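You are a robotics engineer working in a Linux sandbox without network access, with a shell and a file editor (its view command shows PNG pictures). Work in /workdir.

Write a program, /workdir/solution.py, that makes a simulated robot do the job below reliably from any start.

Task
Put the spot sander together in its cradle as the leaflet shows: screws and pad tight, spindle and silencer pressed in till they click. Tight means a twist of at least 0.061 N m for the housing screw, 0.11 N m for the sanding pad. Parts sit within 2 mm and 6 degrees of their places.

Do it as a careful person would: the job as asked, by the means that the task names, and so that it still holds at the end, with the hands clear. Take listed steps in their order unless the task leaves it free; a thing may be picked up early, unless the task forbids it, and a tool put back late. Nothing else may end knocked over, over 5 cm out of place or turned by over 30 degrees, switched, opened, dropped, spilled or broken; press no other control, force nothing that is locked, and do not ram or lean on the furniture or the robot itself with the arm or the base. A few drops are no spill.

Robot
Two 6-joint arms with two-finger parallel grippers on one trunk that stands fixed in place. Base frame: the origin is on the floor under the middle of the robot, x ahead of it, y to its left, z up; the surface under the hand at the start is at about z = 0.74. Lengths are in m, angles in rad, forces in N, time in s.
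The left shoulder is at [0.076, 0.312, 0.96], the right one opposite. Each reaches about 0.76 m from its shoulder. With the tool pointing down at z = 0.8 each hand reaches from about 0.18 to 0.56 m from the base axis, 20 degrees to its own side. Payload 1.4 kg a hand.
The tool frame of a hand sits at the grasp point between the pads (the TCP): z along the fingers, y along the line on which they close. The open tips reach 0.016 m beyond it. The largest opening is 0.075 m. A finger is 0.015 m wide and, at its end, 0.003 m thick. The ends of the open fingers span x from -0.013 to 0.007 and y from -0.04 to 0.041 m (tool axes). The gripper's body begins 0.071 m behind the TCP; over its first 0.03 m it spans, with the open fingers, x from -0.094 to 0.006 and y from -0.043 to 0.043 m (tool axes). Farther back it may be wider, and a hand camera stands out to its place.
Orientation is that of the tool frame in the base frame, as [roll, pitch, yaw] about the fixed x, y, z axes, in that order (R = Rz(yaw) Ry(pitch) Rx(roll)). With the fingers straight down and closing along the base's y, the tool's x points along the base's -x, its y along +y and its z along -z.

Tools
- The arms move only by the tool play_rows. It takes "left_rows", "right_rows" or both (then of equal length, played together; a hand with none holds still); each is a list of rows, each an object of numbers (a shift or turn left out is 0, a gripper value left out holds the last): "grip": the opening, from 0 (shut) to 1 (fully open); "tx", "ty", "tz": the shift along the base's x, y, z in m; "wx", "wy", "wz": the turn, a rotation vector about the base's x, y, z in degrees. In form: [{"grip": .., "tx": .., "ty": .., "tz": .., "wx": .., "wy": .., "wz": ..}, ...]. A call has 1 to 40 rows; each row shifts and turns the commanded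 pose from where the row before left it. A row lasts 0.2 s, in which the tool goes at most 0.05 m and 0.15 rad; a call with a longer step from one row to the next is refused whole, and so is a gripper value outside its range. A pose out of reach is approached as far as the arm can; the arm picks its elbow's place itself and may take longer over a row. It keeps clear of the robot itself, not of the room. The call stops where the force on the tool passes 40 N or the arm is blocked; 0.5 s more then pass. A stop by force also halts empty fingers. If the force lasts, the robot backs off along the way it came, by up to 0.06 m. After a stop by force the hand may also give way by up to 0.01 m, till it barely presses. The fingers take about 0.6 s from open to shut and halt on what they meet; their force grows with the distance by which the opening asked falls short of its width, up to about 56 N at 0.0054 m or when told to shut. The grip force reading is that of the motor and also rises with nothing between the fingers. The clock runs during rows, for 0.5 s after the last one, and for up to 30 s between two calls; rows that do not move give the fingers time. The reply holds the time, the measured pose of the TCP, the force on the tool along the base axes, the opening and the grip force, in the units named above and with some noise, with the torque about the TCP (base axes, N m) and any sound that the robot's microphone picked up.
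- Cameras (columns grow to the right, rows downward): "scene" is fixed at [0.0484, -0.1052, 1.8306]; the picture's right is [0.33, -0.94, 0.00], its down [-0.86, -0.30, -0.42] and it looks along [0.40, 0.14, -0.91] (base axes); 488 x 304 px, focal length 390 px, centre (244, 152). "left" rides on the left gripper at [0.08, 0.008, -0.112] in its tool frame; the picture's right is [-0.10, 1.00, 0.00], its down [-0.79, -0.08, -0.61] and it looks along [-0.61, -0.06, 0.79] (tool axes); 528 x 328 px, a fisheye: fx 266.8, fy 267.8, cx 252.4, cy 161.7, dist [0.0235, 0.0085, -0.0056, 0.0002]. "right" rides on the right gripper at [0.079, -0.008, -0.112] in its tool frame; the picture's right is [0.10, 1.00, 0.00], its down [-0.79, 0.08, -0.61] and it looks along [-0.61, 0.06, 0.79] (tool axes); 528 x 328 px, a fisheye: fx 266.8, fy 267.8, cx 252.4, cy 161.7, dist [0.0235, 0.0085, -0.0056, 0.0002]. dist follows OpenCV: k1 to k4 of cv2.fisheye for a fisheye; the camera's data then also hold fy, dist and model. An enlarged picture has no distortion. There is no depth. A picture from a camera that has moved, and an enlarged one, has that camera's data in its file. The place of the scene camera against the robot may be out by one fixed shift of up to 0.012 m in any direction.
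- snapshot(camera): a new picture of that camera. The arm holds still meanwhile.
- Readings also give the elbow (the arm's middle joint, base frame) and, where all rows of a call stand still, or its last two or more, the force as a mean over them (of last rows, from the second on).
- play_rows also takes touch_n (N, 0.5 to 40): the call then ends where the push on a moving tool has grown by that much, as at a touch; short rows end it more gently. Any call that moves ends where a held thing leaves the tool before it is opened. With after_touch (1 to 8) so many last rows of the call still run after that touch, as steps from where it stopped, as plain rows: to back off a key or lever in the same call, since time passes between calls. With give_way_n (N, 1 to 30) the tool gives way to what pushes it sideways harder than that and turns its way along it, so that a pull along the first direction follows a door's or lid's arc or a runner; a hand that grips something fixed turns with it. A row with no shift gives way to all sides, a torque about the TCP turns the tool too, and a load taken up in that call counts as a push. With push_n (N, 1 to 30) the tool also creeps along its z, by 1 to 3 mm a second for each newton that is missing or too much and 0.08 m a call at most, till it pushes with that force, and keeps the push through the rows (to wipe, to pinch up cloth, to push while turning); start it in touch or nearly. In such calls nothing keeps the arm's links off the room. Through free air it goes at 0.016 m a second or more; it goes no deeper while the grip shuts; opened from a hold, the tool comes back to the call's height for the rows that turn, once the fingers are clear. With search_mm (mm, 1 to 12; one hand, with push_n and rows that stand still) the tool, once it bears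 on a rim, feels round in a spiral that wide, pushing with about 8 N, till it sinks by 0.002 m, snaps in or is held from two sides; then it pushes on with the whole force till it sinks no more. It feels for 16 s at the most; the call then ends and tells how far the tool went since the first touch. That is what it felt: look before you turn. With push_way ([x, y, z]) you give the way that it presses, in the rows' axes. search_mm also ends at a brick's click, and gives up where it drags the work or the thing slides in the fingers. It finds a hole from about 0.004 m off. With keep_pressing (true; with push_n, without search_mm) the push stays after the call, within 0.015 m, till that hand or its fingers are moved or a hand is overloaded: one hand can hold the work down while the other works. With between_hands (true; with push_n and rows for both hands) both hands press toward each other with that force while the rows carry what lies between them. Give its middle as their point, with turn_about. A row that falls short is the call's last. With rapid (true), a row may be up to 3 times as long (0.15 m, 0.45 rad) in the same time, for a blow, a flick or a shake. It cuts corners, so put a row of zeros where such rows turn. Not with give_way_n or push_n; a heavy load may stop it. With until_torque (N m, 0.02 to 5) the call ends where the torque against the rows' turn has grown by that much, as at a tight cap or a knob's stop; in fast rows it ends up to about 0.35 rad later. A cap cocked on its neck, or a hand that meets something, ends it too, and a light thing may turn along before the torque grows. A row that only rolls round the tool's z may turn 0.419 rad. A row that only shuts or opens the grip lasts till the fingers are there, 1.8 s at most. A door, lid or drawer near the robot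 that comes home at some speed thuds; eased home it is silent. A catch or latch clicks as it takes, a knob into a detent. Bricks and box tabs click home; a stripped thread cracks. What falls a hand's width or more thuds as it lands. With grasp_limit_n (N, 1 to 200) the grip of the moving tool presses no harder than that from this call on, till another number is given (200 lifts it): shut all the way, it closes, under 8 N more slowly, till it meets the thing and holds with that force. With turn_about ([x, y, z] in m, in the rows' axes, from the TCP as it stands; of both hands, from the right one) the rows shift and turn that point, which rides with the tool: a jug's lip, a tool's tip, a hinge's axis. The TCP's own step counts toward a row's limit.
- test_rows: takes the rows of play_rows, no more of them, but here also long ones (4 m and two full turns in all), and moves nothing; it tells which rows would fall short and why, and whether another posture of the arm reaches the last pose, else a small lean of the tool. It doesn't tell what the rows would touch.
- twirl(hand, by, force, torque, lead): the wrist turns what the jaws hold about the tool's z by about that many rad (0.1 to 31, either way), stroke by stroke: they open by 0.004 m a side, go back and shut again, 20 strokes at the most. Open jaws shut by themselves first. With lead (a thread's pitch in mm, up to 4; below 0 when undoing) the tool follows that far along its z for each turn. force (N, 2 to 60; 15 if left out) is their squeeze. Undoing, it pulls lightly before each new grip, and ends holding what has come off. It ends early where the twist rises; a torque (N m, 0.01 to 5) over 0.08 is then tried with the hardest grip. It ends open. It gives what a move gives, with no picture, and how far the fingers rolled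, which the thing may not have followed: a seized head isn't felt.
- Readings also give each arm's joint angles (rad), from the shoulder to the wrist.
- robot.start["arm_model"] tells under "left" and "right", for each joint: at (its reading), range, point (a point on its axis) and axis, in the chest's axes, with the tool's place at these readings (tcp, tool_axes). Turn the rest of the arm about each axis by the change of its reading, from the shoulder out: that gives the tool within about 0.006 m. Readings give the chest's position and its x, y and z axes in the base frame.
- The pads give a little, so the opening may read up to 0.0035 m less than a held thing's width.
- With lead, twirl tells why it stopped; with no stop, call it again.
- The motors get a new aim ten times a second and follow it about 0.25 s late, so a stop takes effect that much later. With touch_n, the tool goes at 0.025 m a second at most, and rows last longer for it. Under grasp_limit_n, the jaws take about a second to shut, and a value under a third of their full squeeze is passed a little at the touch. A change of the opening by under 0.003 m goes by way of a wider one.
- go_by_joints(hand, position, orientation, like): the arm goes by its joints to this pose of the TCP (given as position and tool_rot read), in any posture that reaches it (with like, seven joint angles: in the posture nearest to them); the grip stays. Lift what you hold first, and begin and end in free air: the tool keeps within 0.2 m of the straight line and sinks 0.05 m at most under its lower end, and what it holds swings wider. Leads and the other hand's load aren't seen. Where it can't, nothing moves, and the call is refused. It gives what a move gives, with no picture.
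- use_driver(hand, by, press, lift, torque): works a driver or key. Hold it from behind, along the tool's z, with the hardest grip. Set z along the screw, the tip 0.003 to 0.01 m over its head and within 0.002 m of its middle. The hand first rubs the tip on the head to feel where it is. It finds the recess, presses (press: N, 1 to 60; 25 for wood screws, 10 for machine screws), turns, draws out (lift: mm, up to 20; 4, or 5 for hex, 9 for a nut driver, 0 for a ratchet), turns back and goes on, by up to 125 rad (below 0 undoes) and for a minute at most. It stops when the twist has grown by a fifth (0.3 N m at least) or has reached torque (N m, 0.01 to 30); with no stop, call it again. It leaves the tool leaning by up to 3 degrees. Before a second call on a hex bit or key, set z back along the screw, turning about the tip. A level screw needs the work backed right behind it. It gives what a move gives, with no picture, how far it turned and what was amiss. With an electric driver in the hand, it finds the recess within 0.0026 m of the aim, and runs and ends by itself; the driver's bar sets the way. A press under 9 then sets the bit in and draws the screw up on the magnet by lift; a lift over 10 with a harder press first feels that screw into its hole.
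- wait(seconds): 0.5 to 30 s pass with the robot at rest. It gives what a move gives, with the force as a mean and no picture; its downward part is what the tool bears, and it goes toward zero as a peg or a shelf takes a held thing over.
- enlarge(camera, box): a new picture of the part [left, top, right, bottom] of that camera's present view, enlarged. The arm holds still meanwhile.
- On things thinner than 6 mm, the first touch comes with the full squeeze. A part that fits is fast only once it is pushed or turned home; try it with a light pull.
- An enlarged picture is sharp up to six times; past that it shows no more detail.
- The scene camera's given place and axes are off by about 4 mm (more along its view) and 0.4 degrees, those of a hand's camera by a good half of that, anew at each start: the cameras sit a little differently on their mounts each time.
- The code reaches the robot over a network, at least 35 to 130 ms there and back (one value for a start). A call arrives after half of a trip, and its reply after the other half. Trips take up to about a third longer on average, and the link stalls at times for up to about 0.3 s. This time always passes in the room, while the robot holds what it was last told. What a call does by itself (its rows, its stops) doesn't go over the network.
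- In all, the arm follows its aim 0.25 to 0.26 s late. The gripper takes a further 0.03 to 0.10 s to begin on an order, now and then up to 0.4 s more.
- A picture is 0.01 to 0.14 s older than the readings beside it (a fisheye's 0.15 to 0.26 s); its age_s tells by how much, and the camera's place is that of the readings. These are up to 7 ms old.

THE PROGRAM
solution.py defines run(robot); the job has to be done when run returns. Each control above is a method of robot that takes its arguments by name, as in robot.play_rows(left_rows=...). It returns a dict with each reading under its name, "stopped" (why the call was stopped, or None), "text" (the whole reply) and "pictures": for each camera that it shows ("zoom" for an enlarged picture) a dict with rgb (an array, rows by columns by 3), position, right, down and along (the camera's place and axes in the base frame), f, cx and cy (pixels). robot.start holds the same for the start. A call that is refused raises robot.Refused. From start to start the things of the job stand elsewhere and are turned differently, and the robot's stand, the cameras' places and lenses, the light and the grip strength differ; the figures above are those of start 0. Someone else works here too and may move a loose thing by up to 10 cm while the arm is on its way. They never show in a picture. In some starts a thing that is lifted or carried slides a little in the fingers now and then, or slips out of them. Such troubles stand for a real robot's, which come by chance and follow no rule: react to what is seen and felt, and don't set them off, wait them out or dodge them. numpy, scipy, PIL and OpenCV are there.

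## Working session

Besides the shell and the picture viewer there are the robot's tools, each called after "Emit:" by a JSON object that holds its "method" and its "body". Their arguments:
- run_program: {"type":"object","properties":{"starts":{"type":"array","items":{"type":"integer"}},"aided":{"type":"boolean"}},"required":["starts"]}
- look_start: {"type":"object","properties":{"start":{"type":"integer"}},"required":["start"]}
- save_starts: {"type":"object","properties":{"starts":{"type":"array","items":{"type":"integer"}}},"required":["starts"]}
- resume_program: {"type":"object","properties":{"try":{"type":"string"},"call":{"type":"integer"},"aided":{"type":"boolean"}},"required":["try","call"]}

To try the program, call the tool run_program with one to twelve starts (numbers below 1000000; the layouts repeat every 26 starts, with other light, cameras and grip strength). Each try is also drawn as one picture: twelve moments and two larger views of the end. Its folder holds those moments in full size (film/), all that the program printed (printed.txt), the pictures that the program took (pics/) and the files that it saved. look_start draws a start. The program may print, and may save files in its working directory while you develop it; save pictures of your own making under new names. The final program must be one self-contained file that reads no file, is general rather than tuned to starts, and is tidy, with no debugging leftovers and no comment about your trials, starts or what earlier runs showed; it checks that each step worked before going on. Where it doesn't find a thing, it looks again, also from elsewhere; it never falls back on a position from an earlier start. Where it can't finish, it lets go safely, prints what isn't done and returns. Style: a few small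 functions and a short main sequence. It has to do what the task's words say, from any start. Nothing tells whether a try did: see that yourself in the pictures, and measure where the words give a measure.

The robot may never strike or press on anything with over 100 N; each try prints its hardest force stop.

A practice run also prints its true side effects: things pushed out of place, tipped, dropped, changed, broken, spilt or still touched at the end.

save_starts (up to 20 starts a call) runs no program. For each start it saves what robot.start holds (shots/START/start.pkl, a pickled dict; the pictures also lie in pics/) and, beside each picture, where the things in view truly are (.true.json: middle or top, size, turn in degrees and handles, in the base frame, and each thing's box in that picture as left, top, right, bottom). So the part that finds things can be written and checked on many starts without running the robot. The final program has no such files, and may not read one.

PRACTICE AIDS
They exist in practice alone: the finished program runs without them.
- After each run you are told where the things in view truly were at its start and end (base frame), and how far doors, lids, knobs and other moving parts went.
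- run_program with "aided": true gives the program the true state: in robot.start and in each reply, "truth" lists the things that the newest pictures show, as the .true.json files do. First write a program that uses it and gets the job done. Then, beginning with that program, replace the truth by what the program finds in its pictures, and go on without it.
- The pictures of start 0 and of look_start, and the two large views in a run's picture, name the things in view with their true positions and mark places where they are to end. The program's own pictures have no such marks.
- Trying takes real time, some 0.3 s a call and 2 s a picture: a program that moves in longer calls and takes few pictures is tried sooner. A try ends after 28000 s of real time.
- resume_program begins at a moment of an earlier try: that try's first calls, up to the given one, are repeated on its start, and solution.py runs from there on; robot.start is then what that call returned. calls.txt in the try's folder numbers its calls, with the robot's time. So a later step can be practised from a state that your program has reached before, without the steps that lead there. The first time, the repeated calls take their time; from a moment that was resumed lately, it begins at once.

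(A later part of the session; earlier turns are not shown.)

```bash
cd /workdir; cat src/d_vision.py src/e_arm.py
```

```text
# ---------------------------------------------------------------- fitting shapes to pictures

def camera_pose(picture):
    axes = np.array([picture['right'], picture['down'], picture['along']]).T
    return pose(picture['position'], Rotation.from_matrix(axes).as_matrix())


def hidden_from(eye, points, blockers):
    hidden = np.zeros(len(points), bool)
    for shape, T, grow in blockers if len(points) else ():
        own, own_eye = carry(inv(T), points), carry(inv(T), eye)
        rays = own_eye - own
        nearest = own + rays * np.clip(((shape.middle - own) * rays).sum(1) / (rays * rays).sum(1), 0, 1)[:, None]
        near = np.linalg.norm(nearest - shape.middle, axis=1) < np.linalg.norm(shape.high - shape.low) / 2 + 2 * abs(grow)
        near &= ~hidden
        if near.any():
            hidden[near] = shape.hides(own[near], own_eye, grow)
    return hidden


class View:
    """An undistorted picture, its camera's pose, and what blocks its sight as (shape, pose, margin)."""

    def __init__(self, picture, T=None):
        self.rgb, self.f = picture['rgb'], picture['f']
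        self.centre = np.array([picture['cx'], picture['cy']]) - 0.5
        self.T = camera_pose(picture) if T is None else T
        self.size = np.array(self.rgb.shape[1::-1])
        self.tone = cv2.GaussianBlur(np.log(self.rgb.astype(np.float32) + 25), (0, 0), 0.7)
        self.blockers = []

    def shift(self, change):
        self.T = change @ self.T
        self.blockers = [(shape, change @ T, grow) for shape, T, grow in self.blockers]

    def pixels(self, points):
        p = carry(inv(self.T), points)
        return p[..., :2] / np.maximum(p[..., 2:], 1e-3) * self.f + self.centre

    def rays(self, pixels):
        p = (np.asarray(pixels, float) - self.centre) / self.f
        return np.concatenate([p, np.ones_like(p[..., :1])], -1) @ self.T[:3, :3].T

    def inside(self, pixels, margin):
        return ((pixels > margin) & (pixels < self.size - 1 - margin)).all(-1)

    def blocked(self, points, blockers):
        return hidden_from(self.T[:3, 3], points, blockers)

    def edges(self, group, T, margin=3):
        """The edge samples of a group of (shape, pose) at T that this view should show, in T's frame."""
        placed = [(shape, T @ at, -0.12 * MM) for shape, at in group]
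        found = []
        for shape, at in group:
            P, D, dark = shape.outline(carry(inv(T @ at), self.T[:3, 3]))
            found.append(np.stack([carry(at, P), D @ at[:3, :3].T, dark @ at[:3, :3].T], 1))
        found = np.vstack(found)
        found = found[self.inside(self.pixels(carry(T, found[:, 0])), margin)]
        return found[~self.blocked(carry(T, found[:, 0]), placed + self.blockers)]

    def project(self, samples, T):
        """Pixels of edge samples, their normals (toward the dark side, if known) and whether that is known."""
        X = carry(T, samples[:, 0])
        uv = self.pixels(X)
        along = unit(self.pixels(X + 1e-4 * samples[:, 1] @ T[:3, :3].T) - uv)
        normal = np.c_[-along[:, 1], along[:, 0]]
        side = np.sign(((self.pixels(X + 1e-4 * samples[:, 2] @ T[:3, :3].T) - uv) * normal).sum(1).round(9))
        return uv, normal * np.where(side == 0, 1, side)[:, None], side != 0

    def sample(self, image, pixels):
        pixels = pixels.astype(np.float32)
        return cv2.remap(image, pixels[..., 0], pixels[..., 1], cv2.INTER_LINEAR, borderMode=cv2.BORDER_REPLICATE)

    def nearest_edges(self, uv, normal, signed, reach):
        """For each sample, the offset along its normal of the likeliest edge, and that edge's clarity (0 to 1)."""
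        steps = np.arange(-np.ceil(reach) - 2, np.ceil(reach) + 3)
        line = uv[:, None] + steps[:, None] * normal[:, None]
        along = np.c_[normal[:, 1], -normal[:, 0]][:, None]
        tone = sum(self.sample(self.tone, line + k * along) for k in (-1.5, 0, 1.5)) / 3
        slope = tone[:, 2:] - tone[:, :-2]
        strength = np.linalg.norm(slope, axis=2)
        strength *= ~(signed[:, None] & (slope.sum(2) > 0))
        left, mid, right = strength[:, :-2], strength[:, 1:-1], strength[:, 2:]
        offset = steps[2:-2] + 0.5 * (left - right) / np.minimum(left - 2 * mid + right, -1e-6)
        clarity = np.where((mid >= left) & (mid > right) & (mid > FAINT_EDGE), mid / (mid + CLEAR_EDGE), 0)
        best = (clarity * np.exp(-0.7 * np.minimum(offset / reach, 9) ** 2)).argmax(1)[:, None]
        clarity = np.take_along_axis(clarity, best, 1)[:, 0]
        return np.where(clarity > 0, np.take_along_axis(offset, best, 1)[:, 0], 99), clarity

    def edge_maps(self):
        """How clearly an edge runs through each pixel, for eight directions, at half size."""
        if not hasattr(self, 'maps'):
            half = cv2.resize(self.tone, None, fx=0.5, fy=0.5, interpolation=cv2.INTER_AREA)
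            gx, gy = cv2.Sobel(half, -1, 1, 0) / 4, cv2.Sobel(half, -1, 0, 1) / 4
            whole = np.sqrt((gx ** 2 + gy ** 2).sum(2)) + 1e-6
            self.maps = []
            for a in np.arange(8) * np.pi / 8:
                part = np.linalg.norm(gx * np.cos(a) + gy * np.sin(a), axis=2).astype(np.float32)
                self.maps.append(cv2.GaussianBlur((part / whole) ** 6 * whole ** 2 / (whole ** 2 + 0.02), (0, 0), 0.8))
        return self.maps


FAINT_EDGE, CLEAR_EDGE = 0.035, 0.12


def best_shifts(view, group, T, reach, count=1):
    """The shifts in the picture, up to reach pixels, that lay most of the group's edges on edges."""
    samples = view.edges(group, T, -reach / 2)
    if len(samples) < 10:
        return [np.zeros(2)]
    uv, normal, _ = view.project(samples[::1 + len(samples) // 500], T)
    r = int(reach / 2) + 1
    pad = 2 * r + 1
    maps = [np.pad(m, pad, constant_values=0.15) for m in view.edge_maps()]
    bins = np.round(np.arctan2(normal[:, 1], normal[:, 0]) * 8 / np.pi).astype(int) % 8
    score = np.zeros((2 * r + 1, 2 * r + 1), np.float32)
    for (x, y), k in zip(np.round(uv / 2 - 0.25).astype(int) + pad, bins):
        score += maps[k][y - r:y + r + 1, x - r:x + r + 1]
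    peaks = np.argwhere(score == cv2.dilate(score, np.ones((7, 7))))
    return 2.0 * (peaks[np.argsort(-score[tuple(peaks.T)])[:count], ::-1] - r)


def swung(view, T, shift):
    """T turned about the camera so that it moves by that shift in the picture."""
    eye = view.T[:3, 3]
    at = np.clip(view.pixels(T[:3, 3]), 0, view.size)
    a, b = unit(view.rays([at, at + shift]))
    R = rot(np.cross(a, b))
    return pose(eye + R @ (T[:3, 3] - eye), R @ T[:3, :3])


def doubt(shift, turn):
    """The covariance of a pose that is known to so many mm and degrees."""
    return np.diag(np.r_[np.broadcast_to(shift, 3) * MM, np.broadcast_to(turn, 3) * DEG] ** 2)


Fit = namedtuple('Fit', 'T cov match count')


def fit(views, group, T, cov, reaches=(8, 5, 3, 2), prior=None):
    """Refines the pose of a group of shapes on the edges in the views. match is the share of edges found.

    A seventh unknown, the group's size, keeps a small thing's distance from being trusted too much.
    """
    prior, stiffness = T if prior is None else prior, block_diag(np.linalg.inv(cov), 1)
    H, hits = stiffness, np.zeros(0)
    size = max((shape.high - shape.low)[:2].min() for shape, _ in group)
    for k, reach in enumerate(reaches):
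        if k in (0, len(reaches) - 2):
            seen = [(view, view.edges(group, T)) for view in views]
            seen = [(view, samples) for view, samples in seen if len(samples) > 3]
        if not seen:
            break
        rows, offsets, clarity = [], [], []
        for view, samples in seen:
            uv, normal, signed = view.project(samples, T)
            offset, clear = view.nearest_edges(uv, normal, signed, reach)
            X = carry(T, samples[:, 0])
            p = carry(inv(view.T), X)
            pull = np.c_[normal, -(normal * p[:, :2]).sum(1) / p[:, 2]] * view.f / p[:, 2:] @ view.T[:3, :3].T
            rows.append(np.c_[pull, np.cross(X - T[:3, 3], pull)])
            offsets.append(offset)
            clarity.append(clear)
        J, offset, clarity = np.vstack(rows), np.concatenate(offsets), np.concatenate(clarity)
        J = np.c_[J, J[:, :3] @ (T[:3, 3] - views[0].T[:3, 3]) * SIZE_NOISE / size]
        d, home = np.zeros(7), np.r_[gap(T, prior), 0]
        for width in (1.0, 0.6, 0.4, 0.35):
            w = clarity / (1 + ((offset - J @ d) / (width * reach)) ** 2) ** 2 / EDGE_NOISE ** 2
            H = J.T @ (J * w[:, None]) + stiffness
            d = np.linalg.solve(H, J.T @ (w * offset) + stiffness @ home)
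        hits = np.exp(-0.5 * (offset - J @ d) ** 2) * np.minimum(clarity * 2, 1)
        T = nudged(T, d[:6])
    return Fit(T, np.linalg.inv(H)[:6, :6], hits.mean() if len(hits) else 0.0, len(hits))


EDGE_NOISE, SIZE_NOISE = 1.5, 0.12 * MM


def best_turn(view, group, T, period):
    """T turned about its own z to where the group's holes, slots and marks show best."""
    def score(turned):
        samples = marks[~view.blocked(carry(turned, marks[:, 0]), view.blockers)]
        if len(samples) == 0:
            return 0
        offset, clarity = view.nearest_edges(*view.project(samples, turned), 4)
        return (clarity * np.exp(-0.5 * (offset / 2.5) ** 2)).sum() / (len(samples) + 0.2 * len(marks))
    shape = group[0][0]
    marks = np.stack([shape.points, shape.tangents, shape.dark], 1)
    marks = marks[shape.dark.any(1) & (np.hypot(*shape.points[:, :2].T) > 7.5 * MM)]
    return max((T @ flat(yaw=a) for a in np.arange(0, period, 1.5 * DEG)), key=score)


def search(view, group, T, cov, reach, period=0, enough=0.8):
    """The best fit of a group within reach (m) of T, at any turn if it has a period."""
    pixels = min(reach * view.f / np.linalg.norm(T[:3, 3] - view.T[:3, 3]), 260)
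    best = None
    for shift in best_shifts(view, group, T, pixels, 6):
        start = pose(swung(view, T, shift)[:3, 3], T[:3, :3])
        found = fit([view], group, start, cov, (12, 8, 5, 3, 2), T)
        for _ in range(2 if period else 0):
            found = fit([view], group, best_turn(view, group, found.T, period), cov, (8, 5, 3, 2))
        if best is None or found.match > best.match:
            best = found
        if best.match > enough:
            break
    return best


# ---------------------------------------------------------------- an arm and where its hand truly is

class Trouble(Exception):
    """A step did not work."""


class Calibration:
    """A Kalman filter for the errors of an arm's readings.

    Its state: for each joint an offset, a passing error, a gain, a sag and a backlash; then the place of
    the base in the bench frame and a turn of the camera on its mount.
    """
    PASSING = np.array([1.5, 1.5, 2.5, 4, 2.5, 4]) * 1e-3
    USUAL = np.array([0, 0.9, 1.5, 0.6, 0, 0])
    BACKLASH = np.array([2.9, 1.5, 1.8, 2, 2, 2.4]) * 1e-3

    def __init__(self, hand, base):
        self.hand, self.lash = hand, np.zeros(6)
        self.x = np.r_[np.zeros(12), [-0.025] * 6, np.zeros(6), -self.BACKLASH, base, np.zeros(3)]
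        self.P = np.diag(np.r_[[0.05] * 6, self.PASSING, [0.012] * 6, 0, [0.05] * 4, 0, [0.0007] * 6,
                               0.008, 0.008, 0.004, [0.004] * 3] ** 2)

    @property
    def base(self):
        return self.x[30:33]

    def terms(self, q, lash):
        return np.ones(6), np.ones(6), q - self.USUAL, levers(q), self.lash if lash is None else lash

    def true_joints(self, q, lash=None):
        return q + sum(term * x for term, x in zip(self.terms(q, lash), self.x[:30].reshape(5, 6)))

    def true_pose(self, q):
        return shifted(forward(self.hand, self.true_joints(q)), self.base)

    def read_joints(self, T, lash=None):
        """What the joints read with the tool truly at T."""
        true = q = joints(self.hand, shifted(T, -self.base))
        for _ in range(3):
            q = q + true - self.true_joints(q, lash)
        return q

    def lash_after(self, change):
        return np.clip(self.lash + change / self.BACKLASH, -1, 1)

    def moved(self, change):
        self.lash = self.lash_after(change)
        keep = np.ones(len(self.x))
        keep[6:12] = np.exp(-np.linalg.norm(change) / 0.4 - 0.02)
        self.x, self.P = self.x * keep, self.P * np.outer(keep, keep)
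        self.P[6:12, 6:12] += np.diag((1 - keep[6:12] ** 2) * self.PASSING ** 2)

    def effect(self, q, camera, p):
        """How each state shifts and turns what the camera places at p."""
        _, points, axes = linkage(self.hand, self.true_joints(q))
        about_joints = np.vstack([np.cross(axes, p - points - self.base).T, axes.T])
        about_camera = np.vstack([np.cross(camera[:3, :3].T, p - camera[:3, 3]).T, camera[:3, :3]])
        return np.hstack([*(about_joints * term for term in self.terms(q, None)), np.eye(6, 3), about_camera])

    def correct(self, q, camera, seen, known, cov):
        """Learns from a fit of a thing whose pose is known to cov, and returns the thing's likeliest pose."""
        H = self.effect(q, camera, seen.T[:3, 3])
        weight = np.linalg.inv(H @ self.P @ H.T + 2 * seen.cov + doubt(0.1, 0.1) + cov)
        miss, gain = gap(seen.T, known), self.P @ H.T @ weight
        self.x, self.P = self.x + gain @ miss, self.P - gain @ H @ self.P
        return nudged(known, -cov @ weight @ miss)


def fisheye_pixel(picture, d):
    off_axis = np.hypot(d[0], d[1])
    a = np.arctan2(off_axis, d[2])
    r = a * np.polyval([*picture['dist'][::-1], 1], a * a) / max(off_axis, 1e-9)
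    return np.array([picture['cx'] + picture['f'] * r * d[0], picture['cy'] + picture['fy'] * r * d[1]])


class Arm:
    """An arm. It comes to every exact place from above and with each joint from the same side, so that
    friction and backlash always leave about the same lead between a joint's aim and its reading."""
    SIDES = np.array([-1, 1, 1, -1, -1, -1])
    ASIDE = np.array([14, 12, 14, 4, 11, 13]) * 1e-3
    STIFFNESS = np.array([80, 80, 80, 10, 10, 10])

    def __init__(self, robot, hand, base):
        self.robot, self.hand, self.model = robot, hand, Calibration(hand, base)
        self.q, self.held, self.in_hand, self.heard = None, None, None, ''
        self.lead = self.SIDES * np.array([2.5, 5, 3, 3, 1.5, 3]) * 1e-3
        self.take(robot.start)
        self.aim = forward(hand, self.q)
        self.lens = self.mount = inv(self.aim) @ camera_pose(robot.start['pictures'][hand])
        self.optics = {k: robot.start['pictures'][hand][k] for k in ('f', 'fy', 'cx', 'cy', 'dist')}

    def take(self, reply):
        h = self.hand
        q = joints(h, pose(reply[h + '_position'], Rotation.from_euler('xyz', reply[h + '_tool_rot']).as_matrix()))
        if self.q is not None:
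            self.model.moved(q - self.q)
        self.q, self.pinned, self.width = q, None, reply[h + '_grip_width']
        self.heard += ' '.join(line for line in reply.get('text', '').splitlines() if line.startswith('heard'))
        return reply

    @property
    def T(self):
        return self.pinned if self.pinned is not None else self.model.true_pose(self.q)

    @property
    def camera(self):
        return self.T @ self.lens @ pose(R=rot(self.model.x[33:]))

    def slack(self, T):
        q = self.model.read_joints(T)
        return np.minimum(slack(q), slack(self.model.true_joints(q)))

    def bearing(self, p):
        """The direction in which the arm reaches out to p."""
        out = p - self.model.base - SHOULDER[self.hand]
        return np.arctan2(out[1], out[0])

    def play(self, aims, width=None, **options):
        """Plays a row for each commanded pose."""
        for first in range(0, len(aims), 40):
            rows = []
            for aim in aims[first:first + 40]:
                d = gap(self.aim, aim)
                shift, turn = d[:3].round(4), (d[3:] / DEG).round(1)
                self.aim = nudged(self.aim, np.r_[shift, turn * DEG])
                rows.append(dict(zip(('tx', 'ty', 'tz', 'wx', 'wy', 'wz'), np.r_[shift, turn].tolist())))
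                if width is not None:
                    rows[-1]['grip'] = float(np.clip(width / WIDEST, 0, 1))
            reply = self.take(self.robot.play_rows(**{self.hand + '_rows': rows}, **options))
            if reply['stopped']:
                self.aim = forward(self.hand, self.q)
                break
        return reply

    def grip(self, width, **options):
        return self.play([self.aim], width, **options)

    def strain(self, q, force):
        """How far the joints' aims must lead for the fingertips to bear on something with that force."""
        T, points, axes = linkage(self.hand, self.model.true_joints(q))
        return np.cross(axes, carry(T, [0, 0, 0.013]) - points) @ force / self.STIFFNESS

    def aim_for(self, T):
        q = self.model.read_joints(T, self.SIDES)
        return q + self.lead + self.strain(q, UP * (self.held.weight if self.held else 0))

    def move(self, aims, step=0.04, **options):
        """Goes through these joint aims, in rows at most a step long."""
        aims = [joints(self.hand, self.aim), *aims]
        return self.play([T for a, b in zip(aims, aims[1:]) for T in sweep(self.hand, a, b, step)], **options)

    def go(self, *poses, **options):
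        return self.move([self.aim_for(T) for T in (*poses, poses[-1])], **options)

    def drop(self, T, fine=False):
        """Joint aims that come down to T from a little higher. In a fine drop the shoulder does not turn."""
        q = self.aim_for(T)
        up = self.aim_for(shifted(T, 0.008 * UP)) - q
        aside = -self.SIDES * self.ASIDE * (np.arange(6) >= fine)
        return [q + up + aside, q + up + aside, q + up, q + 0.6 * up, q + 0.3 * up, q, q]

    def wiggle(self, size):
        """Circles ever wider with the wrist about the present aim."""
        q, turns = joints(self.hand, self.aim), np.arange(1, 25) * np.pi / 4
        self.move([q + size * (0.3 + 0.7 * a / turns[-1]) * np.array([0, 0, 0, np.cos(a), np.sin(a), np.sin(a / 1.5)])
                   for a in turns] + [q])

    def change_for(self, T, fine=False):
        """The change of the joints that takes the tool to T; a fine one leaves the shoulder's turn to the wrist."""
        change = self.model.read_joints(T) - self.model.read_joints(self.T)
        if not fine:
            return change
        _, points, axes = linkage(self.hand, self.q)
        tip = carry(forward(self.hand, self.q) @ self.in_hand, [0, 0, 0])
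        J = np.vstack([np.cross(axes, tip - points).T / (0.1 * MM), axes.T / (0.5 * DEG)])
        return np.r_[0, np.linalg.lstsq(J[:, 1:], J @ change, rcond=None)[0]]

    def settle(self, T, within=1.5 * MM, height=1.5 * MM, tries=5):
        """Comes to T by the readings."""
        for k in range(tries):
            self.move(self.drop(T), 0.02)
            miss = gap(self.T, T)
            self.lead += np.clip(self.change_for(T), -0.012, 0.012) * (0.5 if k else 0.8)
            if np.hypot(*miss[:2]) < within and abs(miss[2]) < height:
                return True
        return False

    def body(self):
        """The hand's shapes, each with its pose."""
        return [(shape, self.T @ at) for shape, at in fingers(self.width) + [(PALM, np.eye(4))]]

    def limbs(self):
        """The whole arm as obstacles to the other."""
        _, points, _ = linkage(self.hand, self.model.true_joints(self.q))
        line = [a + (b - a) * k for a, b in ((points[2], points[3]), (points[3], points[4])) for k in (0, 0.25, 0.5, 0.75)]
        return self.body() + [(CAMERA, self.T)] + [(LINK, pose(p + self.model.base)) for p in line]

    def look(self, p, radius):
        """An enlarged picture of the ball of that radius around p."""
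        d = carry(inv(self.camera), p)
        half = np.clip(self.optics['f'] * radius / np.linalg.norm(d), 30, 150)
        middle = np.clip(fisheye_pixel(self.optics, d), half, np.array([528, 328]) - half)
        picture = self.robot.enlarge(camera=self.hand, box=np.r_[middle - half, middle + half].tolist())['pictures']['zoom']
        view = View(picture, self.camera)
        view.blockers = [(shape, T, 1.2 * MM) for shape, T in self.body()]
        return view

    def learn(self, view, seen, known, cov=np.zeros((6, 6))):
        """Corrects the arm's errors, and the view's pose, by a fit in that view."""
        before, self.pinned = self.camera, None
        T = self.model.correct(self.q, view.T, seen, known, cov)
        view.shift(self.camera @ inv(before))
        return T

    def pin(self, view, T):
        """Takes the view's exact pose, and with it the tool's until the arm moves."""
        change = T @ inv(view.T)
        self.pinned = change @ self.T
        view.shift(change)

    def find_fingers(self):
        """Places the camera against the open fingers."""
        view = self.look(carry(self.T, [0, 0, -0.003]), 0.058)
        view.T, view.blockers, group = self.mount, [], fingers(self.width)
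        found = search(view, group, np.eye(4), doubt(5, 0.2), 0.009)
        if found.match > 0.6:
            self.lens = inv(found.T) @ self.mount
        return found.match > 0.6


WIDEST = 0.075


def sweep(hand, a, b, step):
    """Tool poses along the straight way between two sets of joint angles, at most a step apart."""
    count = 1
    while True:
        poses = [forward(hand, a + (b - a) * k / count) for k in range(count + 1)]
        gaps = np.array([gap(A, B) for A, B in zip(poses, poses[1:])])
        most = max(np.linalg.norm(gaps[:, :3], axis=1).max() / step, np.linalg.norm(gaps[:, 3:], axis=1).max() / 0.14)
        if most <= 1:
            return poses[1:]
        count = int(count * most) + 1
```

```bash
cd /workdir; cat src/f_plan.py src/g_bench.py
```

```text
# ---------------------------------------------------------------- parts, and the ways to hold them

LEANS = np.arange(-30, 55, 6) * DEG
HEADINGS = np.arange(0, 360, 4) * DEG


Hold = namedtuple('Hold', 'width low force')
Seat = namedtuple('Seat', 'mate pose depth stop fast')
Rack = namedtuple('Rack', 'thing pose')


def hold(width, low, force=40):
    """A hold across a width, with the fingertips so far above the part's foot (mm), and its squeeze."""
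    return Hold(width * MM, low * MM, force)


def seat(mate, pose, depth, stop=0, fast=None):
    """A pose on a mate. The part enters a depth above it and is let go a stop above it (mm); fast is what then holds it."""
    return Seat(mate, pose, depth * MM, stop * MM, fast)


def grasps_for(low, leans=LEANS, headings=HEADINGS, inset=0):
    """Tool poses in a part's frame, by lean and heading; the part's axis crosses the pads near their lowest corner."""
    def grasp(heading, lean):
        aside = 2.8 * MM * np.clip(lean / (25 * DEG), -1, 1)
        height = low + (5 * MM - abs(aside)) * abs(np.sin(lean))
        return tool(height * UP, heading, lean) @ flat(-0.55 * MM - aside, 0, inset - 0.016)
    return np.array([[grasp(heading, lean) for heading in headings] for lean in leans])


class Thing:
    """Something on the bench. It has a place while it is loose, and sits on its mate once it is fitted."""

    def __init__(self, name, shape, period=360, place=None):
        self.name, self.shape, self.period, self.place, self.sits = name, shape, period * DEG, place, None
        self.group = [(shape, np.eye(4))]

    @property
    def T(self):
        return self.place

    goal = T


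class Part(Thing):
    """A part of the sander. It looks the same after a turn by its period (0 if round); its weight is in N."""

    def __init__(self, name, shape, period, weight, hold, seat, play=(0.3, 0.5), rack=None, **ways):
        super().__init__(name, shape, period)
        self.weight, self.hold, self.seat, self.rack = weight, hold, seat, rack
        self.play = doubt((play[0], play[0], 0.1), (0.1, 0.1, play[1]))
        self.grasps = grasps_for(hold.low, **ways) if hold else None

    @property
    def T(self):
        if self.sits is not None:
            return self.seat.mate.T @ self.sits
        return self.rack.thing.T @ self.rack.pose if self.rack else self.place

    @property
    def goal(self):
        mate = self.seat.mate
        return (mate.goal if mate.sits is None else mate.T) @ self.seat.pose

    def seats(self):
        """The poses on its mate that are as good as each other."""
        return np.array([self.seat.pose @ flat(yaw=a) for a in np.arange(0, 6.28, self.period or 4 * DEG)])

    def balls(self):
        """Balls that fill its round or boxed outline."""
        balls = []
        for s in self.shape.solids:
            r, z0, z1 = s[2:] if s.ndim == 1 else (self.shape.high[0], self.shape.low[2], self.shape.high[2])
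            size = min(r, (z1 - z0) / 2, 4 * MM)
            for z in np.linspace(z0 + size, z1 - size, int((z1 - z0) / 0.008) + 1):
                for ring in {r - size, (r - size) / 2}:
                    balls += [(*polar(ring, a), z, size) for a in np.linspace(0, 360, int(ring / MM) + 1, endpoint=False)]
        return np.array(balls)


def clearance(poses, balls, obstacles, most=0.02, floor=-np.inf):
    """For each tool pose, how far the balls stay from the obstacles, up to `most`."""
    points, found = carry(poses, balls[:, :3]), np.full(len(poses), most)
    low, high = points.min(1), points.max(1)
    for shape, T in obstacles:
        corners = carry(T, np.array(np.meshgrid(*zip(shape.low, shape.high))).reshape(3, -1).T)
        a, b = corners.min(0) - most, corners.max(0) + most
        if ((low < b + 0.04) & (high > a - 0.04)).all(1).any():
            i, j = np.nonzero(((points > a - balls[:, 3:]) & (points < b + balls[:, 3:])).all(2))
            np.minimum.at(found, i, shape.distance(carry(inv(T), points[i, j]), floor - T[2, 3]) - balls[j, 3])
    return found


def reach_ease(arm, tools, rise):
    """How easily the arm takes these tool poses, and the same a rise higher; minus infinity if it can't."""
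    room = np.minimum(arm.slack(tools), arm.slack(shifted(tools, rise * UP)) + 0.02)
    q = arm.model.read_joints(tools)
    camera = carry(tools, [arm.lens[:3, 3]])[..., 0, 2]
    lean = np.arcsin(np.clip(-tools[..., 2, 0], -1, 1))
    ease = np.minimum(room, 0.35) / 0.35 - 0.5 * np.abs(lean - 12 * DEG) - 0.1 * np.abs(q[..., 5])
    return np.where((room > 0.06) & (camera > 0.028) & (np.abs(tools[..., 2, 1]) < 0.12), ease, -np.inf)


def hold_ease(arm, tools, width, rise, obstacles, floor=-np.inf):
    """reach_ease, counting also how much room the hand has there and on its way up."""
    ease = reach_ease(arm, tools, rise)
    able = ease > -np.inf
    if able.any():
        room = np.min([clearance(shifted(tools[able], up * UP), hand_balls(w), obstacles, 7 * MM, floor)
                       for up, w in ((0, width), (0, width + OPENING), (0.015, width + OPENING), (0.035, width + OPENING))], 0)
        ease[able] += np.where(room > 0.3 * MM, 1.5 * np.sqrt(np.maximum(room, 0) / (7 * MM)) - 1.5, -np.inf)
    return ease


OPENING = 9 * MM


def any_turn(part, ease):
    """For each grasp, the best ease among the turns that leave the part looking the same."""
    steps = round(part.period / (2 * np.pi) * ease.shape[1]) or 1
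    return np.max([np.roll(ease, k, 1) for k in range(0, ease.shape[1], steps)], 0)


def both(a, b):
    return np.minimum(a, b) + 0.2 * np.maximum(np.maximum(a, b), -9)


# ---------------------------------------------------------------- ways through the air

def raised(arm, T, height):
    """T lifted to that height, and drawn in toward the shoulder as far as the reach demands."""
    a = arm.bearing(T[:3, 3])
    poses = np.array([shifted(T, [-k * np.cos(a), -k * np.sin(a), height - T[2, 3]]) for k in np.arange(0, 0.2, 0.004)])
    room = arm.slack(poses)
    return poses[np.argmax(np.minimum(room, 0.04))]


def climb(arm, T, height):
    return [raised(arm, T, z) for z in np.linspace(T[2, 3], height, max(int((height - T[2, 3]) / 0.02 + 1.9), 0))[1:]]


def route(arm, goal, balls, obstacles):
    """The lowest way to the goal that keeps clear: the poses of its climb, and those of its descent."""
    best = (-np.inf, [], [goal])
    for height in (0, 0.07, 0.1, 0.13, 0.16, 0.19, 0.23):
        up, down = climb(arm, arm.T, height), climb(arm, goal, height)[::-1] + [goal]
        q = joints(arm.hand, shifted(np.array([arm.T] + up + down), -arm.model.base))
        poses = shifted(np.array([T for a, b in zip(q, q[1:]) for T in sweep(arm.hand, a, b, 0.012)]), arm.model.base)
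        poses = np.array([arm.T, *poses])
        room = clearance(poses, balls, obstacles)
        room = np.minimum(room, (carry(poses, balls[:, :3])[..., 2] - balls[:, 3]).min(1))
        gone = np.r_[0, np.cumsum(np.linalg.norm(np.diff(poses[:, :3, 3], axis=0), axis=1))]
        need = np.minimum(np.minimum(room[0] + 0.12 * gone, room[-1] + 0.12 * (gone[-1] - gone)) - 2.5 * MM, 0.015)
        best = max(best, ((room - need).min() - 0.002 * height, up, down), key=lambda way: way[0])
        if (room >= need).all():
            return up, down
    return best[1:]


# ---------------------------------------------------------------- the bench with its parts, and both arms

def at(x, y, z, degrees=0):
    return flat(x * MM, y * MM, z * MM, degrees * DEG)


def level(T, z=0.0):
    return flat(*T[:2, 3], z, yaw_of(T))


class Bench:
    def __init__(self, robot, origin):
        self.robot = robot
        self.arms = [Arm(robot, hand, -origin) for hand in ('left', 'right')]
        self.cradle = Thing('cradle', CRADLE, place=np.eye(4))
        self.racks = vanes, screws, pads = [Thing(name, shape, place=at(*xy, 0)) for name, shape, xy in (
            ('vane rack', VANE_RACK, (60, 240)), ('screw rack', SCREW_RACK, (-25, -300)), ('pad rack', PAD_RACK, (80, -290)))]
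        self.fixtures = [self.cradle, *self.racks, Thing('key', HEX_KEY, place=pads.T), Thing('leaflet', LEAFLET, place=np.eye(4)),
                         Thing('trunk', TRUNK, place=flat(*-origin[:2]))]
        self.head = head = Part('head', HEAD, 360, 0, None, seat(self.cradle, np.eye(4), 0), (0.5, 0.7))
        self.bronze = Part('bronze plate', BRONZE_PLATE, 360, 2, hold(56, 0.5), seat(head, at(0, 0, 38), 34))
        self.rotor = Part('rotor', ROTOR, 72, 1, hold(32, 12), seat(self.bronze, at(0, 0, 6, -90), 2), (0.6, 4))
        self.cylinder = Part('cylinder', CYLINDER, 360, 2.4, hold(56, 8), seat(head, at(0, 0, 46), 26))
        self.slots = [at(*polar(12.9, a), 2, a) for a in range(0, 360, 72)]
        self.vanes = [Part('vane', VANE, 180, 0, hold(2.9, 11.5, 20), seat(self.rotor, slot, 20, 11), (1, 2),
                           Rack(vanes, at(0, y, 7)), headings=(0, np.pi)) for slot, y in zip(self.slots, VANE_PLACES)]
        self.grey = Part('grey plate', GREY_PLATE, 360, 1, hold(56, 0.5), seat(head, at(0, 0, 66), 6))
        self.bearings = [Part('bearing', BEARING, 0, 0.3, hold(28, 2.8), seat(head, at(0, 0, 35), 3)),
                         Part('bearing', BEARING, 0, 0.3, hold(28, 2.8), seat(self.grey, at(0, 0, 3), 5, 2))]
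        self.housing = Part('housing', HOUSING, 360, 2.3, hold(36, 45, 50), seat(head, at(0, 0, 38), 36), (0.4, 1))
        self.screws = [Part('screw', SCREW, 0, 0.1, hold(8, 48.5), seat(self.housing, at(*hole, -6.2), 50, 5.2, 'thread'),
                            rack=Rack(screws, at(0, y, 9))) for hole, y in zip(SCREW_HOLES, SCREW_PLACES)]
        self.spindle = Part('spindle', SPINDLE, 0, 2, hold(40, 68, 50), seat(self.housing, at(0, 0, -6), 62, 4, 'click'),
                            leans=np.arange(-30, 115, 6) * DEG, inset=5 * MM)
        self.silencer = Part('silencer', SILENCER, 0, 0.3, hold(13.9, 18), seat(head, at(*SILENCER_HOLE, 28.7), 8, 1.5, 'click'),
                             rack=Rack(screws, at(0, -2, 36)))
        self.pad = Part('pad', PAD, 0, 0.4, hold(62, 17), seat(self.spindle, at(0, 0, 65), 11, 8, 'thread'), rack=Rack(pads, at(0, 45, 36)))
        self.parts = [head, *self.bearings, self.bronze, self.rotor, self.cylinder, *self.vanes, self.grey, self.housing,
                      *self.screws, self.spindle, self.silencer, self.pad]
        head.sits = head.seat.pose

    def other(self, arm):
        return self.arms[arm is self.arms[0]]

    def obstacles(self, *left_out):
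        left_out += tuple(arm.held for arm in self.arms)
        return [(t.shape, t.T) for t in self.fixtures + self.parts if t.T is not None and t not in left_out]

    def sander(self):
        """The cradle and what is fitted in it so far."""
        return [self.cradle] + [p for p in self.parts if p.sits is not None]

    def travel(self, arm, goal, width=None):
        balls = hand_balls(max(arm.width, width or 0))
        if arm.held:
            own = arm.held.balls()
            balls = np.vstack([balls, np.c_[carry(arm.in_hand, own[:, :3]), own[:, 3]]])
        up, down = route(arm, goal, balls, self.obstacles() + self.other(arm).limbs())
        if arm.go(*up, *up[-1:], *down[:1], *down, width=width)['stopped']:
            raise Trouble(f"the {arm.hand} arm was stopped on its way")

    def park(self, arm):
        side = 1 if arm.hand == 'left' else -1
        T = tool(np.array([0.29, 0.35 * side, 0.94]) + arm.model.base, 0.2 * side, 10 * DEG)
        if np.linalg.norm(gap(arm.T, T)[:3]) > 0.03:
            self.travel(arm, T)

    def look(self, arm, p, radius, *subjects):
        """A view in which all but the subjects block the sight."""
        view = arm.look(p, radius)
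        things = self.obstacles(*subjects) + self.other(arm).body()
        things += [(a.held.shape, a.T @ a.in_hand) for a in self.arms if a.held and a.held not in subjects]
        view.blockers += [(shape, T, 1.5 * MM) for shape, T in things]
        return view

    def viewpoint(self, arm, p, distance, offset=0.0, lean=10 * DEG):
        """The tool pose nearest to that lean from which the camera has p in sight, clear of the fingers."""
        for lean in np.arange(lean, 60 * DEG, 4 * DEG):
            T = tool((0, 0, 0), arm.bearing(p) + offset, lean)
            T = shifted(T, p - carry(T @ arm.lens, [0, -distance * np.sin(12 * DEG), distance * np.cos(12 * DEG)]))
            while clearance(T[None], hand_balls(WIDEST), self.obstacles())[0] < 0.015 or T[2, 3] < 0.04:
                T = shifted(T, 0.01 * UP)
            if arm.slack(T) > 0.1:
                break
        return T

    def sight_on(self, arm, things, p, radius, reach, cov=np.zeros((6, 6))):
        """Corrects the arm by a look at things that stand together, the first of them at a place known to cov.
        Returns the view, placed where they show it to be."""
        base = things[0]
        view = self.look(arm, np.array(p), radius, *things)
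        for reach in (reach, 2.5 * reach):
            found = search(view, [(t.shape, inv(base.T) @ t.T) for t in things], base.T, doubt(10, 3), reach, enough=0.65)
            if found.match > 0.5:
                break
        if found.match < 0.42:
            raise Trouble(f'the {base.name} is out of sight')
        seen_from = inv(found.T) @ view.T
        base.place = arm.learn(view, found, base.T, cov)
        arm.pin(view, base.T @ seen_from)
        return view

    def sight(self, arm, p=(0, -0.005, 0.04), radius=0.075, reach=0.008):
        return self.sight_on(arm, self.sander(), p, radius, reach)

    def refit(self, view, part, among, cov, reach=0):
        """Measures in such a view how one of those things stands."""
        others = view.blockers
        view.blockers = others + [(t.shape, t.T, 0.3 * MM) for t in among if t is not part]
        found = search(view, part.group, part.T, cov, reach, enough=0.6) if reach else fit([view], part.group, part.T, cov, (6, 4, 3, 2))
        view.blockers = others
        return found

    def locate(self, arm, part, reach):
        """Finds a part in its rack, or a loose one within reach of where it was; tells whether it showed."""
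        if part.rack:
            things = [part.rack.thing] + [p for p in self.parts if p.rack and p.rack.thing is part.rack.thing]
            top = carry(part.T, part.shape.high * UP * 0.7)
            view = self.sight_on(arm, things, top, 0.05, reach, doubt((2, 2, 0.1), (0.1, 0.1, 0.5)))
            found = self.refit(view, part, things, doubt((0.4, 0.4, 0.15), (0.5, 0.5, 1)))
            log('   in rack', found.match, fmt(gap(part.T, found.T)), fp(part.rack.thing.T))
            if found.match > 0.4:
                part.rack = part.rack._replace(pose=inv(part.rack.thing.T) @ found.T)
            return found.match > 0.4
        view = self.look(arm, carry(part.T, part.shape.middle), part.shape.radius + reach + 0.004, part)
        found = search(view, part.group, part.T, doubt(10, (3, 3, 10)), reach + 0.002)
        if found.match < 0.55:
            return False
        rest = flat(*found.T[:2, 3], part.T[2, 3], yaw_of(found.T @ inv(part.T))) @ pose(R=part.T[:3, :3])
        part.place = arm.learn(view, found, rest, doubt((100, 100, 0.2), (0.2, 0.2, 90)))
        return True

    def seat_ease(self, arm, part, tools):
        """How easily the arm takes the part in with the tool at these poses, which are for the part fully home."""
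        floor = part.goal[2, 3] + part.seat.stop + part.hold.low + 3 * MM
        return hold_ease(arm, shifted(tools, part.seat.stop * UP), part.hold.width, part.seat.depth - part.seat.stop + 0.012,
                         self.obstacles(part), floor)

    def goal_ease(self, arm, part):
        if part in self.vanes:
            return np.max([any_turn(part, self.seat_ease(arm, part, self.rotor.T @ slot @ part.grasps)) for slot in self.slots], 0)
        return any_turn(part, self.seat_ease(arm, part, part.goal @ part.grasps))

    def pick_ease(self, arm, part):
        tools, obstacles = part.T @ part.grasps, self.obstacles(part)
        ease = hold_ease(arm, tools, part.hold.width, 0.03, obstacles)
        able = ease > -np.inf
        cameras = carry(shifted(tools[able], hover(part) * UP), [arm.lens[:3, 3]])[:, 0]
        top = carry(part.T, part.shape.middle) + UP * (part.shape.high[2] - part.shape.middle[2]) * part.T[2, 2]
        ease[able] -= 2 * hidden_from(top, cameras, [(shape, T, 0.4 * part.hold.width * (top[2] < 0.025)) for shape, T in obstacles])
        return ease


def hover(part):
    """How far over its grasp the hand stands to look at a part."""
    return (part.shape.high[2] - part.hold.low + 0.02) if part.T[2, 2] > 0.9 else 0.045
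```

```bash
cd /workdir; cat src/h_hands.py src/i_steps.py
```

```text
# ---------------------------------------------------------------- picking up and setting down

def best_grasp(bench, part, onward=True):
    """The arm and the grasp that suit where the part is, and onward also where it goes."""
    eases = [bench.pick_ease(arm, part) for arm in bench.arms]
    if onward:
        eases = [both(ease, bench.goal_ease(arm, part)) if ease.max() > -np.inf else ease for arm, ease in zip(bench.arms, eases)]
    k, i, j = np.unravel_index(np.argmax(eases), np.shape(eases))
    return bench.arms[k], part.grasps[i, j], np.max(eases)


def pick(bench, arm, part, grasp):
    bench.park(bench.other(arm))
    bench.travel(arm, shifted(part.T @ grasp, hover(part) * UP), min(part.hold.width + OPENING + 0.003, WIDEST))
    before = part.T
    if not bench.locate(arm, part, 0.012):
        raise Trouble(f'the {part.name} is not where it was')
    log('   located', fmt(gap(before, part.T)))
    T = part.T @ grasp
    if np.linalg.norm(gap(arm.T, T)[:2]) > 2 * MM:
        arm.go(shifted(T, hover(part) * UP))
    arm.settle(T)
    arm.grip(0, grasp_limit_n=part.hold.force)
    if abs(arm.width - part.hold.width + 1.5 * MM) > 2.5 * MM:
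        raise Trouble(f'the fingers missed the {part.name}')
    arm.held, arm.in_hand = part, squared(part, inv(arm.T) @ part.T)
    log('   width', arm.width * 1e3, 'in hand err', fmt(gap(inv(grasp), arm.in_hand)))
    rise = 0.015 + (part.rack.thing.shape.high[2] - part.T[2, 3] if part.rack else 0)
    part.rack = None
    arm.go(*climb(arm, arm.T, arm.T[2, 3] + rise), step=0.012)
    before = arm.in_hand
    log('   held', see_held(bench, arm).match, fmt(gap(before, arm.in_hand)))


def squared(part, in_hand):
    """A part's pose in the tool frame once the pads have centred it and set it square."""
    R = rot(np.cross(in_hand[:3, 2], unit(in_hand[:3, 2] * [1, 0, 1]))) @ in_hand[:3, :3]
    if part.shape is VANE:
        R = rot(np.cross(R[:, 1], [0, np.sign(R[1, 1]), 0])) @ R
    grip = part.hold.low * UP
    return pose(carry(in_hand, grip) * [1, 0, 1] - R @ grip, R)


def see_held(bench, arm, view=None):
    """Measures how the part sits in the fingers. It may have slid down, or turned between the pads."""
    part, T = arm.held, arm.T @ arm.in_hand
    view = view or bench.look(arm, carry(T, part.shape.middle), part.shape.radius + 0.008, part)
    closing, axis = arm.T[:3, 1], T[:3, 2]
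    cov = doubt((0.3, 0.3, 1.5), 0.4)
    cov[3:, 3:] += (1.5 * DEG) ** 2 * (np.outer(closing, closing) + np.outer(axis, axis) * (part.shape is not VANE))
    to_foot = np.eye(6)
    to_foot[:3, 3:] = np.cross(axis * part.hold.low, np.eye(3)).T
    found = search(view, part.group, T, to_foot @ cov @ to_foot.T, 0.004, enough=0.6)
    if found.match > 0.45:
        arm.in_hand = inv(arm.T) @ found.T
    return found


def let_go(bench, arm):
    """Opens the fingers a little and draws them up, clear of the part."""
    part = arm.held
    arm.held = None
    arm.grip(min(part.hold.width + 0.006, WIDEST))
    arm.go(*climb(arm, arm.T, arm.T[2, 3] + hover(part) + 0.01), step=0.01)


def better_place(bench, arm):
    """A free place on the table for the held part, from where a hand can take it on to its seat."""
    part, obstacles = arm.held, bench.obstacles()
    own = pose(part.place[2, 3] * UP, part.place[:3, :3])
    own = shifted(own, -carry(own, part.shape.middle) * [1, 1, 0])
    spots = np.array([flat(x, y) for x in np.arange(-0.19, 0.13, 0.02) for y in np.arange(-0.4, 0.41, 0.02)])
    ring = np.array([(*polar(part.shape.radius * k, a), 0.01, 0) for a in range(0, 360, 30) for k in (0.5, 1)])
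    room = clearance(spots, ring, obstacles, 0.035)
    chosen = []
    for k in np.argsort(-room + 0.02 * np.abs(spots[:, 1, 3])):
        if room[k] > 0.012 and all(np.linalg.norm(spots[k, :2, 3] - T[:2, 3]) > 0.045 for T in chosen):
            chosen.append(spots[k])
    places = np.array([T @ flat(yaw=a * DEG) @ own for T in chosen[:24] for a in range(0, 360, 12)])
    ease = hold_ease(arm, places @ inv(arm.in_hand), part.hold.width, 0.03, obstacles)
    places, ease = places[ease > -np.inf], ease[ease > -np.inf]
    if not len(places):
        return part.place
    onward = np.full(len(places), -9.0)
    for other in bench.arms:
        goal = bench.goal_ease(other, part)
        if goal.max() > -np.inf:
            able = goal > goal.max() - 0.8
            onward = np.maximum(onward, both(reach_ease(other, places[:, None] @ part.grasps[able], 0.03), goal[able]).max(1))
    best = []
    for k in np.argsort(-both(ease, onward))[:30:3]:
        part.place = places[k]
        best.append((both(ease[k], max(best_grasp(bench, part)[2], -9)), k))
        if best[-1][0] > 0.6:
            break
    log('   better place', best, fp(places[max(best)[1]]))
    return places[max(best)[1]]


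def set_down(bench, arm, place):
    part = arm.held
    T = place @ inv(arm.in_hand)
    bench.travel(arm, shifted(T, 0.02 * UP))
    arm.go(shifted(T, -0.005 * UP), step=0.004)
    part.place = shifted(place, (arm.T[:3, 3] - T[:3, 3]) * [1, 1, 0])
    let_go(bench, arm)


def fetch(bench, part):
    """Takes a part with a hold that suits its seat, if need be by way of another place; returns the arm."""
    for relays in range(4):
        arm, grasp, ease = best_grasp(bench, part)
        log('#####', part.name, arm.hand, 'ease', ease, 'lean', lean_of(grasp))
        direct = ease > (0 if relays == 0 and not part.rack else -9)
        if not direct:
            arm, grasp, ease = best_grasp(bench, part, onward=False)
        if ease == -np.inf:
            break
        pick(bench, arm, part, grasp)
        if direct:
            return arm
        set_down(bench, arm, better_place(bench, arm))
    raise Trouble(f'no hand can take the {part.name} to its seat')


# ---------------------------------------------------------------- putting a part in

def choose_seat(bench, arm, poses):
    """Of the poses on its mate that are as good as each other, gives the held part the one that suits the hold."""
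    part = arm.held
    ease = bench.seat_ease(arm, part, part.seat.mate.T @ poses @ inv(arm.in_hand))
    part.seat = part.seat._replace(pose=poses[ease.argmax()])
    return ease.max()


def see_both(bench, arm):
    """Looks at the held part and at its mate in one picture; returns the nudge that would take the part home."""
    part, mate = arm.held, arm.held.seat.mate
    T = arm.T @ arm.in_hand
    low, high = np.array([*part.goal[:2, 3] * 0.7, max(part.goal[2, 3] - 0.03, 0.02)]), carry(T, part.shape.high * UP)
    view = bench.sight(arm, (low + high) / 2, max(0.058, np.linalg.norm(high - low) * 0.55))
    found = bench.refit(view, mate, bench.sander(), mate.play)
    if found.match > 0.4:
        mate.sits = level(inv(mate.seat.mate.T) @ found.T, mate.sits[2, 3])
    view.blockers = [b for b in view.blockers if b[0] is not part.shape] + [(t.shape, t.T, 0.3 * MM) for t in bench.sander()]
    see_held(bench, arm, view)
    return gap(arm.T @ arm.in_hand, part.goal)


def outward(arm):
    """The level directions away from the shoulder and across."""
    a = arm.model.true_joints(arm.q)[0]
    return np.array([[np.cos(a), np.sin(a), 0], [-np.sin(a), np.cos(a), 0]])


def over_seat(arm, height, inward=0.0):
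    """The tool's pose with the held part that high over its goal."""
    return shifted(arm.held.goal, height * UP - inward * outward(arm)[0]) @ inv(arm.in_hand)


def align(bench, arm, height, inward, fine):
    """Brings the held part over its seat, and leaves in the arm's lead what it took to get it there."""
    for k in range(6):
        aims = arm.drop(over_seat(arm, height, inward), fine)
        arm.move(aims, 0.02)
        see_both(bench, arm)
        T = over_seat(arm, height, inward)
        miss = gap(arm.T @ arm.in_hand, T @ arm.in_hand)
        out, across = outward(arm) @ miss[:3]
        log('   miss out %.2f across %.2f z %.1f' % (out / MM, across / MM, miss[2] / MM), miss[3:] / DEG, fine, (arm.lead * 1e3).round())
        share = 0.6 if fine else 0.9
        fine = abs(arm.change_for(T)[0]) < 0.005
        done = fine and abs(across) < 0.35 * MM and abs(out) < 1.2 * MM and abs(miss[2]) < 2.5 * MM and np.abs(miss[3:]).max() < 1.7 * DEG
        change = arm.change_for(T, fine) * share * ([0, 1, 1, 1, 0, 0] if done else 1)
        arm.lead += aims[-1] + change - arm.aim_for(T)
        if done:
            break


def feel_in(bench, arm, tries=6):
    """Lowers the held part until it has entered its seat. Pressed on a rim it slides outward, so it starts a little inward."""
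    depth = arm.held.seat.depth
    for k in range(tries):
        align(bench, arm, depth + 5 * MM, 0.8 * MM, k > 0)
        arm.go(*[over_seat(arm, depth - down * MM, 0.8 * MM) for down in range(-4, 6)])
        for size in (0.03, 0):
            miss = see_both(bench, arm)
            log('   down', size, 'out %.2f across %.2f' % tuple(outward(arm) @ miss[:3] / MM), 'in by %.1f' % ((depth + miss[2]) / MM), miss[3:] / DEG)
            if -miss[2] < depth - min(1.8 * MM, depth / 2):
                return
            if size:
                arm.wiggle(size)
    raise Trouble(f'the {arm.held.name} does not go in')


def slide_home(bench, arm):
    """Lowers a part that has entered its seat to where it is let go."""
    stop = arm.held.seat.stop
    for extra in (2.5 * MM, 5 * MM, 8 * MM):
        arm.go(over_seat(arm, stop - extra), step=0.004)
        for size in (0.025, 0):
            miss = see_both(bench, arm)
            log('   home', size, 'out %.2f across %.2f' % tuple(outward(arm) @ miss[:3] / MM), 'height %.1f' % (-miss[2] / MM), miss[3:] / DEG)
            if -miss[2] < stop + 1.2 * MM:
                return
            if size:
                arm.wiggle(size)
    raise Trouble(f'the {arm.held.name} sticks')


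def check_seat(bench, arm, part):
    """Looks at a part that has been let go in its seat; returns the nudge from its goal to where it is."""
    view = bench.sight(arm, (carry(part.T, part.shape.high * UP) + [0, 0, 0.03]) / 2, 0.07)
    found = bench.refit(view, part, bench.sander(), doubt((0.5, 0.5, 3), (2, 2, 4)), 0.004)
    log('   result', found.match, found.count, fmt(gap(part.goal, found.T)))
    return found.match, gap(part.goal, found.T), found.T


def click_home(bench, arm):
    """Presses the held part down, ever harder, until it clicks."""
    q = arm.aim_for(over_seat(arm, 0))
    for force in range(3, 34, 3):
        if 'snap' in arm.heard or 'click' in arm.heard:
            arm.move([q], 0.015)
            log('   clicked', fmt(see_both(bench, arm)))
            return
        arm.move([q + arm.strain(q, -force * UP)] * 2, 0.008)
        log('   force', force, fmt(gap(arm.held.goal, arm.T @ arm.in_hand)))
    arm.move([q], 0.015)
    raise Trouble(f'the {arm.held.name} does not click')


def put_in(bench, arm):
    part, lead = arm.held, arm.lead.copy()
    poses = np.array([slot @ flat(yaw=a) for slot in bench.slots for a in (0, np.pi)]) if part in bench.vanes else part.seats()
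    ease = choose_seat(bench, arm, poses)
    log('   seat ease', ease, 'heading', head_of(over_seat(arm, 0)), 'lean', lean_of(over_seat(arm, 0)))
    bench.travel(arm, over_seat(arm, part.seat.depth + 0.014))
    see_both(bench, arm)
    arm.heard = ''
    feel_in(bench, arm)
    slide_home(bench, arm)
    if part in bench.vanes:
        turn_rotor(bench, arm)
    if part.seat.fast == 'click':
        click_home(bench, arm)
    part.sits = shifted(part.seat.pose, part.seat.stop * (part.seat.fast == 'thread') * UP)
    let_go(bench, arm)
    arm.lead = lead
    match, off, T = check_seat(bench, arm, part)
    if match > 0.45:
        part.sits = level(inv(part.seat.mate.T) @ T, part.seat.pose[2, 3] + (off[2] if part.seat.fast else 0))


# ---------------------------------------------------------------- vanes, presses and threads

def turned(T, about, angle):
    """T turned about the upright through a point."""
    return flat(*about[:2], yaw=angle) @ flat(*-about[:2]) @ T


def turn_rotor(bench, arm):
    """With a vane half in its slot, turns the rotor so that another slot is within reach, or last to its own place."""
    vane, rotor = arm.held, bench.rotor
    bench.slots = [slot for slot in bench.slots if np.linalg.norm(gap(slot, vane.seat.pose)[:3]) > 5 * MM]
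    axis, off = rotor.T[:3, 3], yaw_of(rotor.T) - yaw_of(rotor.goal)

    def worth(turn):
        poses = [rotor.T @ slot @ flat(yaw=a) for slot in bench.slots for a in (0, np.pi)]
        ease = bench.seat_ease(arm, vane, turned(np.array([vane.goal, *poses]), axis, turn) @ inv(arm.in_hand))
        onward = ease[1:].max() if poses else -9 * abs(wrap(off + turn, rotor.period))
        return min(ease[0], 0.2) + min(onward, 0.2) - 0.3 * abs(turn)
    target = off + max(-wrap(off, 36 * DEG) + np.array([-36, 0, 36]) * DEG, key=worth)
    for _ in range(4):
        turn = wrap(target - yaw_of(rotor.T) + yaw_of(rotor.goal))
        log('   rotor off', wrap(yaw_of(rotor.T) - yaw_of(rotor.goal)) / DEG, 'turn', turn / DEG, fp(rotor.T))
        if abs(turn) < (5 if bench.slots else 2) * DEG:
            return
        T = over_seat(arm, vane.seat.stop)
        arm.go(*[turned(T, axis, a) for a in np.linspace(0, turn + 5 * DEG * np.sign(turn), 10)], turned(T, axis, turn))
        rotor.sits = rotor.sits @ flat(yaw=turn)
        log('   after turn', fmt(see_both(bench, arm)))


def longest_stroke(bench, part):
    """The arm that can turn a part farthest at one hold, and the tool's poses for that in the part's frame, clockwise."""
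    best = []
    for arm in bench.arms:
        tools = part.goal @ part.grasps
        able = hold_ease(arm, tools, part.hold.width, part.seat.stop + 0.012, bench.obstacles(part), part.goal[2, 3] + part.hold.low + 3 * MM) > -0.6
        for row, grasps in zip(able, part.grasps):
            for first in np.nonzero(row & ~np.roll(row, 1))[0]:
                count = np.argmin(np.roll(row, -first))
                best.append((count, arm, np.roll(grasps, -first, 0)[:count][::-1]))
    return max(best, key=lambda way: way[0])[1:]


def screw_in(bench, part, force, strokes, plan=()):
    arm, stroke = longest_stroke(bench, part)
    log('   stroke', arm.hand, len(stroke) * 4, 'lean', lean_of(stroke[0]), 'from', head_of(part.goal @ stroke[0]))
    bench.park(bench.other(arm))
    width = min(part.hold.width + 0.008, WIDEST)
    bench.travel(arm, shifted(part.T @ stroke[0], 0.015 * UP), width)
    plan, options, last = list(plan), {}, 1
    for k in range(strokes):
        height = part.T[2, 3] - part.goal[2, 3]
        if k % 3 == 0 or height < 1.5 * MM:
            match, off, T = check_seat(bench, arm, part)
            truths(bench, part.name, 'spindle')
            if match > 0.45:
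                part.sits = level(inv(part.seat.mate.T) @ T, part.seat.pose[2, 3] + off[2])
            height = part.T[2, 3] - part.goal[2, 3]
            if height < 0.9 * MM or options or (k > 5 and last - height < 0.05 * MM):
                if not plan:
                    break
                force, torque = plan.pop(0)
                options = dict(until_torque=torque)
            last = height
        poses = shifted(level(part.T, part.T[2, 3]), max(1.9 * MM - height, 0) * UP) @ stroke
        arm.settle(poses[0], 2 * MM, 2 * MM, 2)
        miss = gap(poses[0], arm.T)
        arm.grip(0, grasp_limit_n=force)
        held = arm.width
        reply = arm.go(*shifted(poses[[*range(0, len(poses) - 1, 1 if options else 2), -1]], -0.003 * (height > 3 * MM) * UP), **options)
        r2 = arm.play([arm.aim] * 4) if options else reply
        log('   stroke', k, force, options, fmt(miss), 'w %.1f' % (held * 1e3), 'end', fmt(gap(poses[-1], arm.T)), np.array(reply[arm.hand + '_ft_torque']),
            np.array(r2[arm.hand + '_ft_torque']))
        arm.grip(width)
        done = np.argmin([np.linalg.norm(gap(T, arm.T)[3:]) for T in poses])
        arm.play([forward(arm.hand, arm.aim_for(T)) for T in shifted(poses[[*range(done, 0, -4), 0]], 0.012 * UP)], rapid=True)
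```

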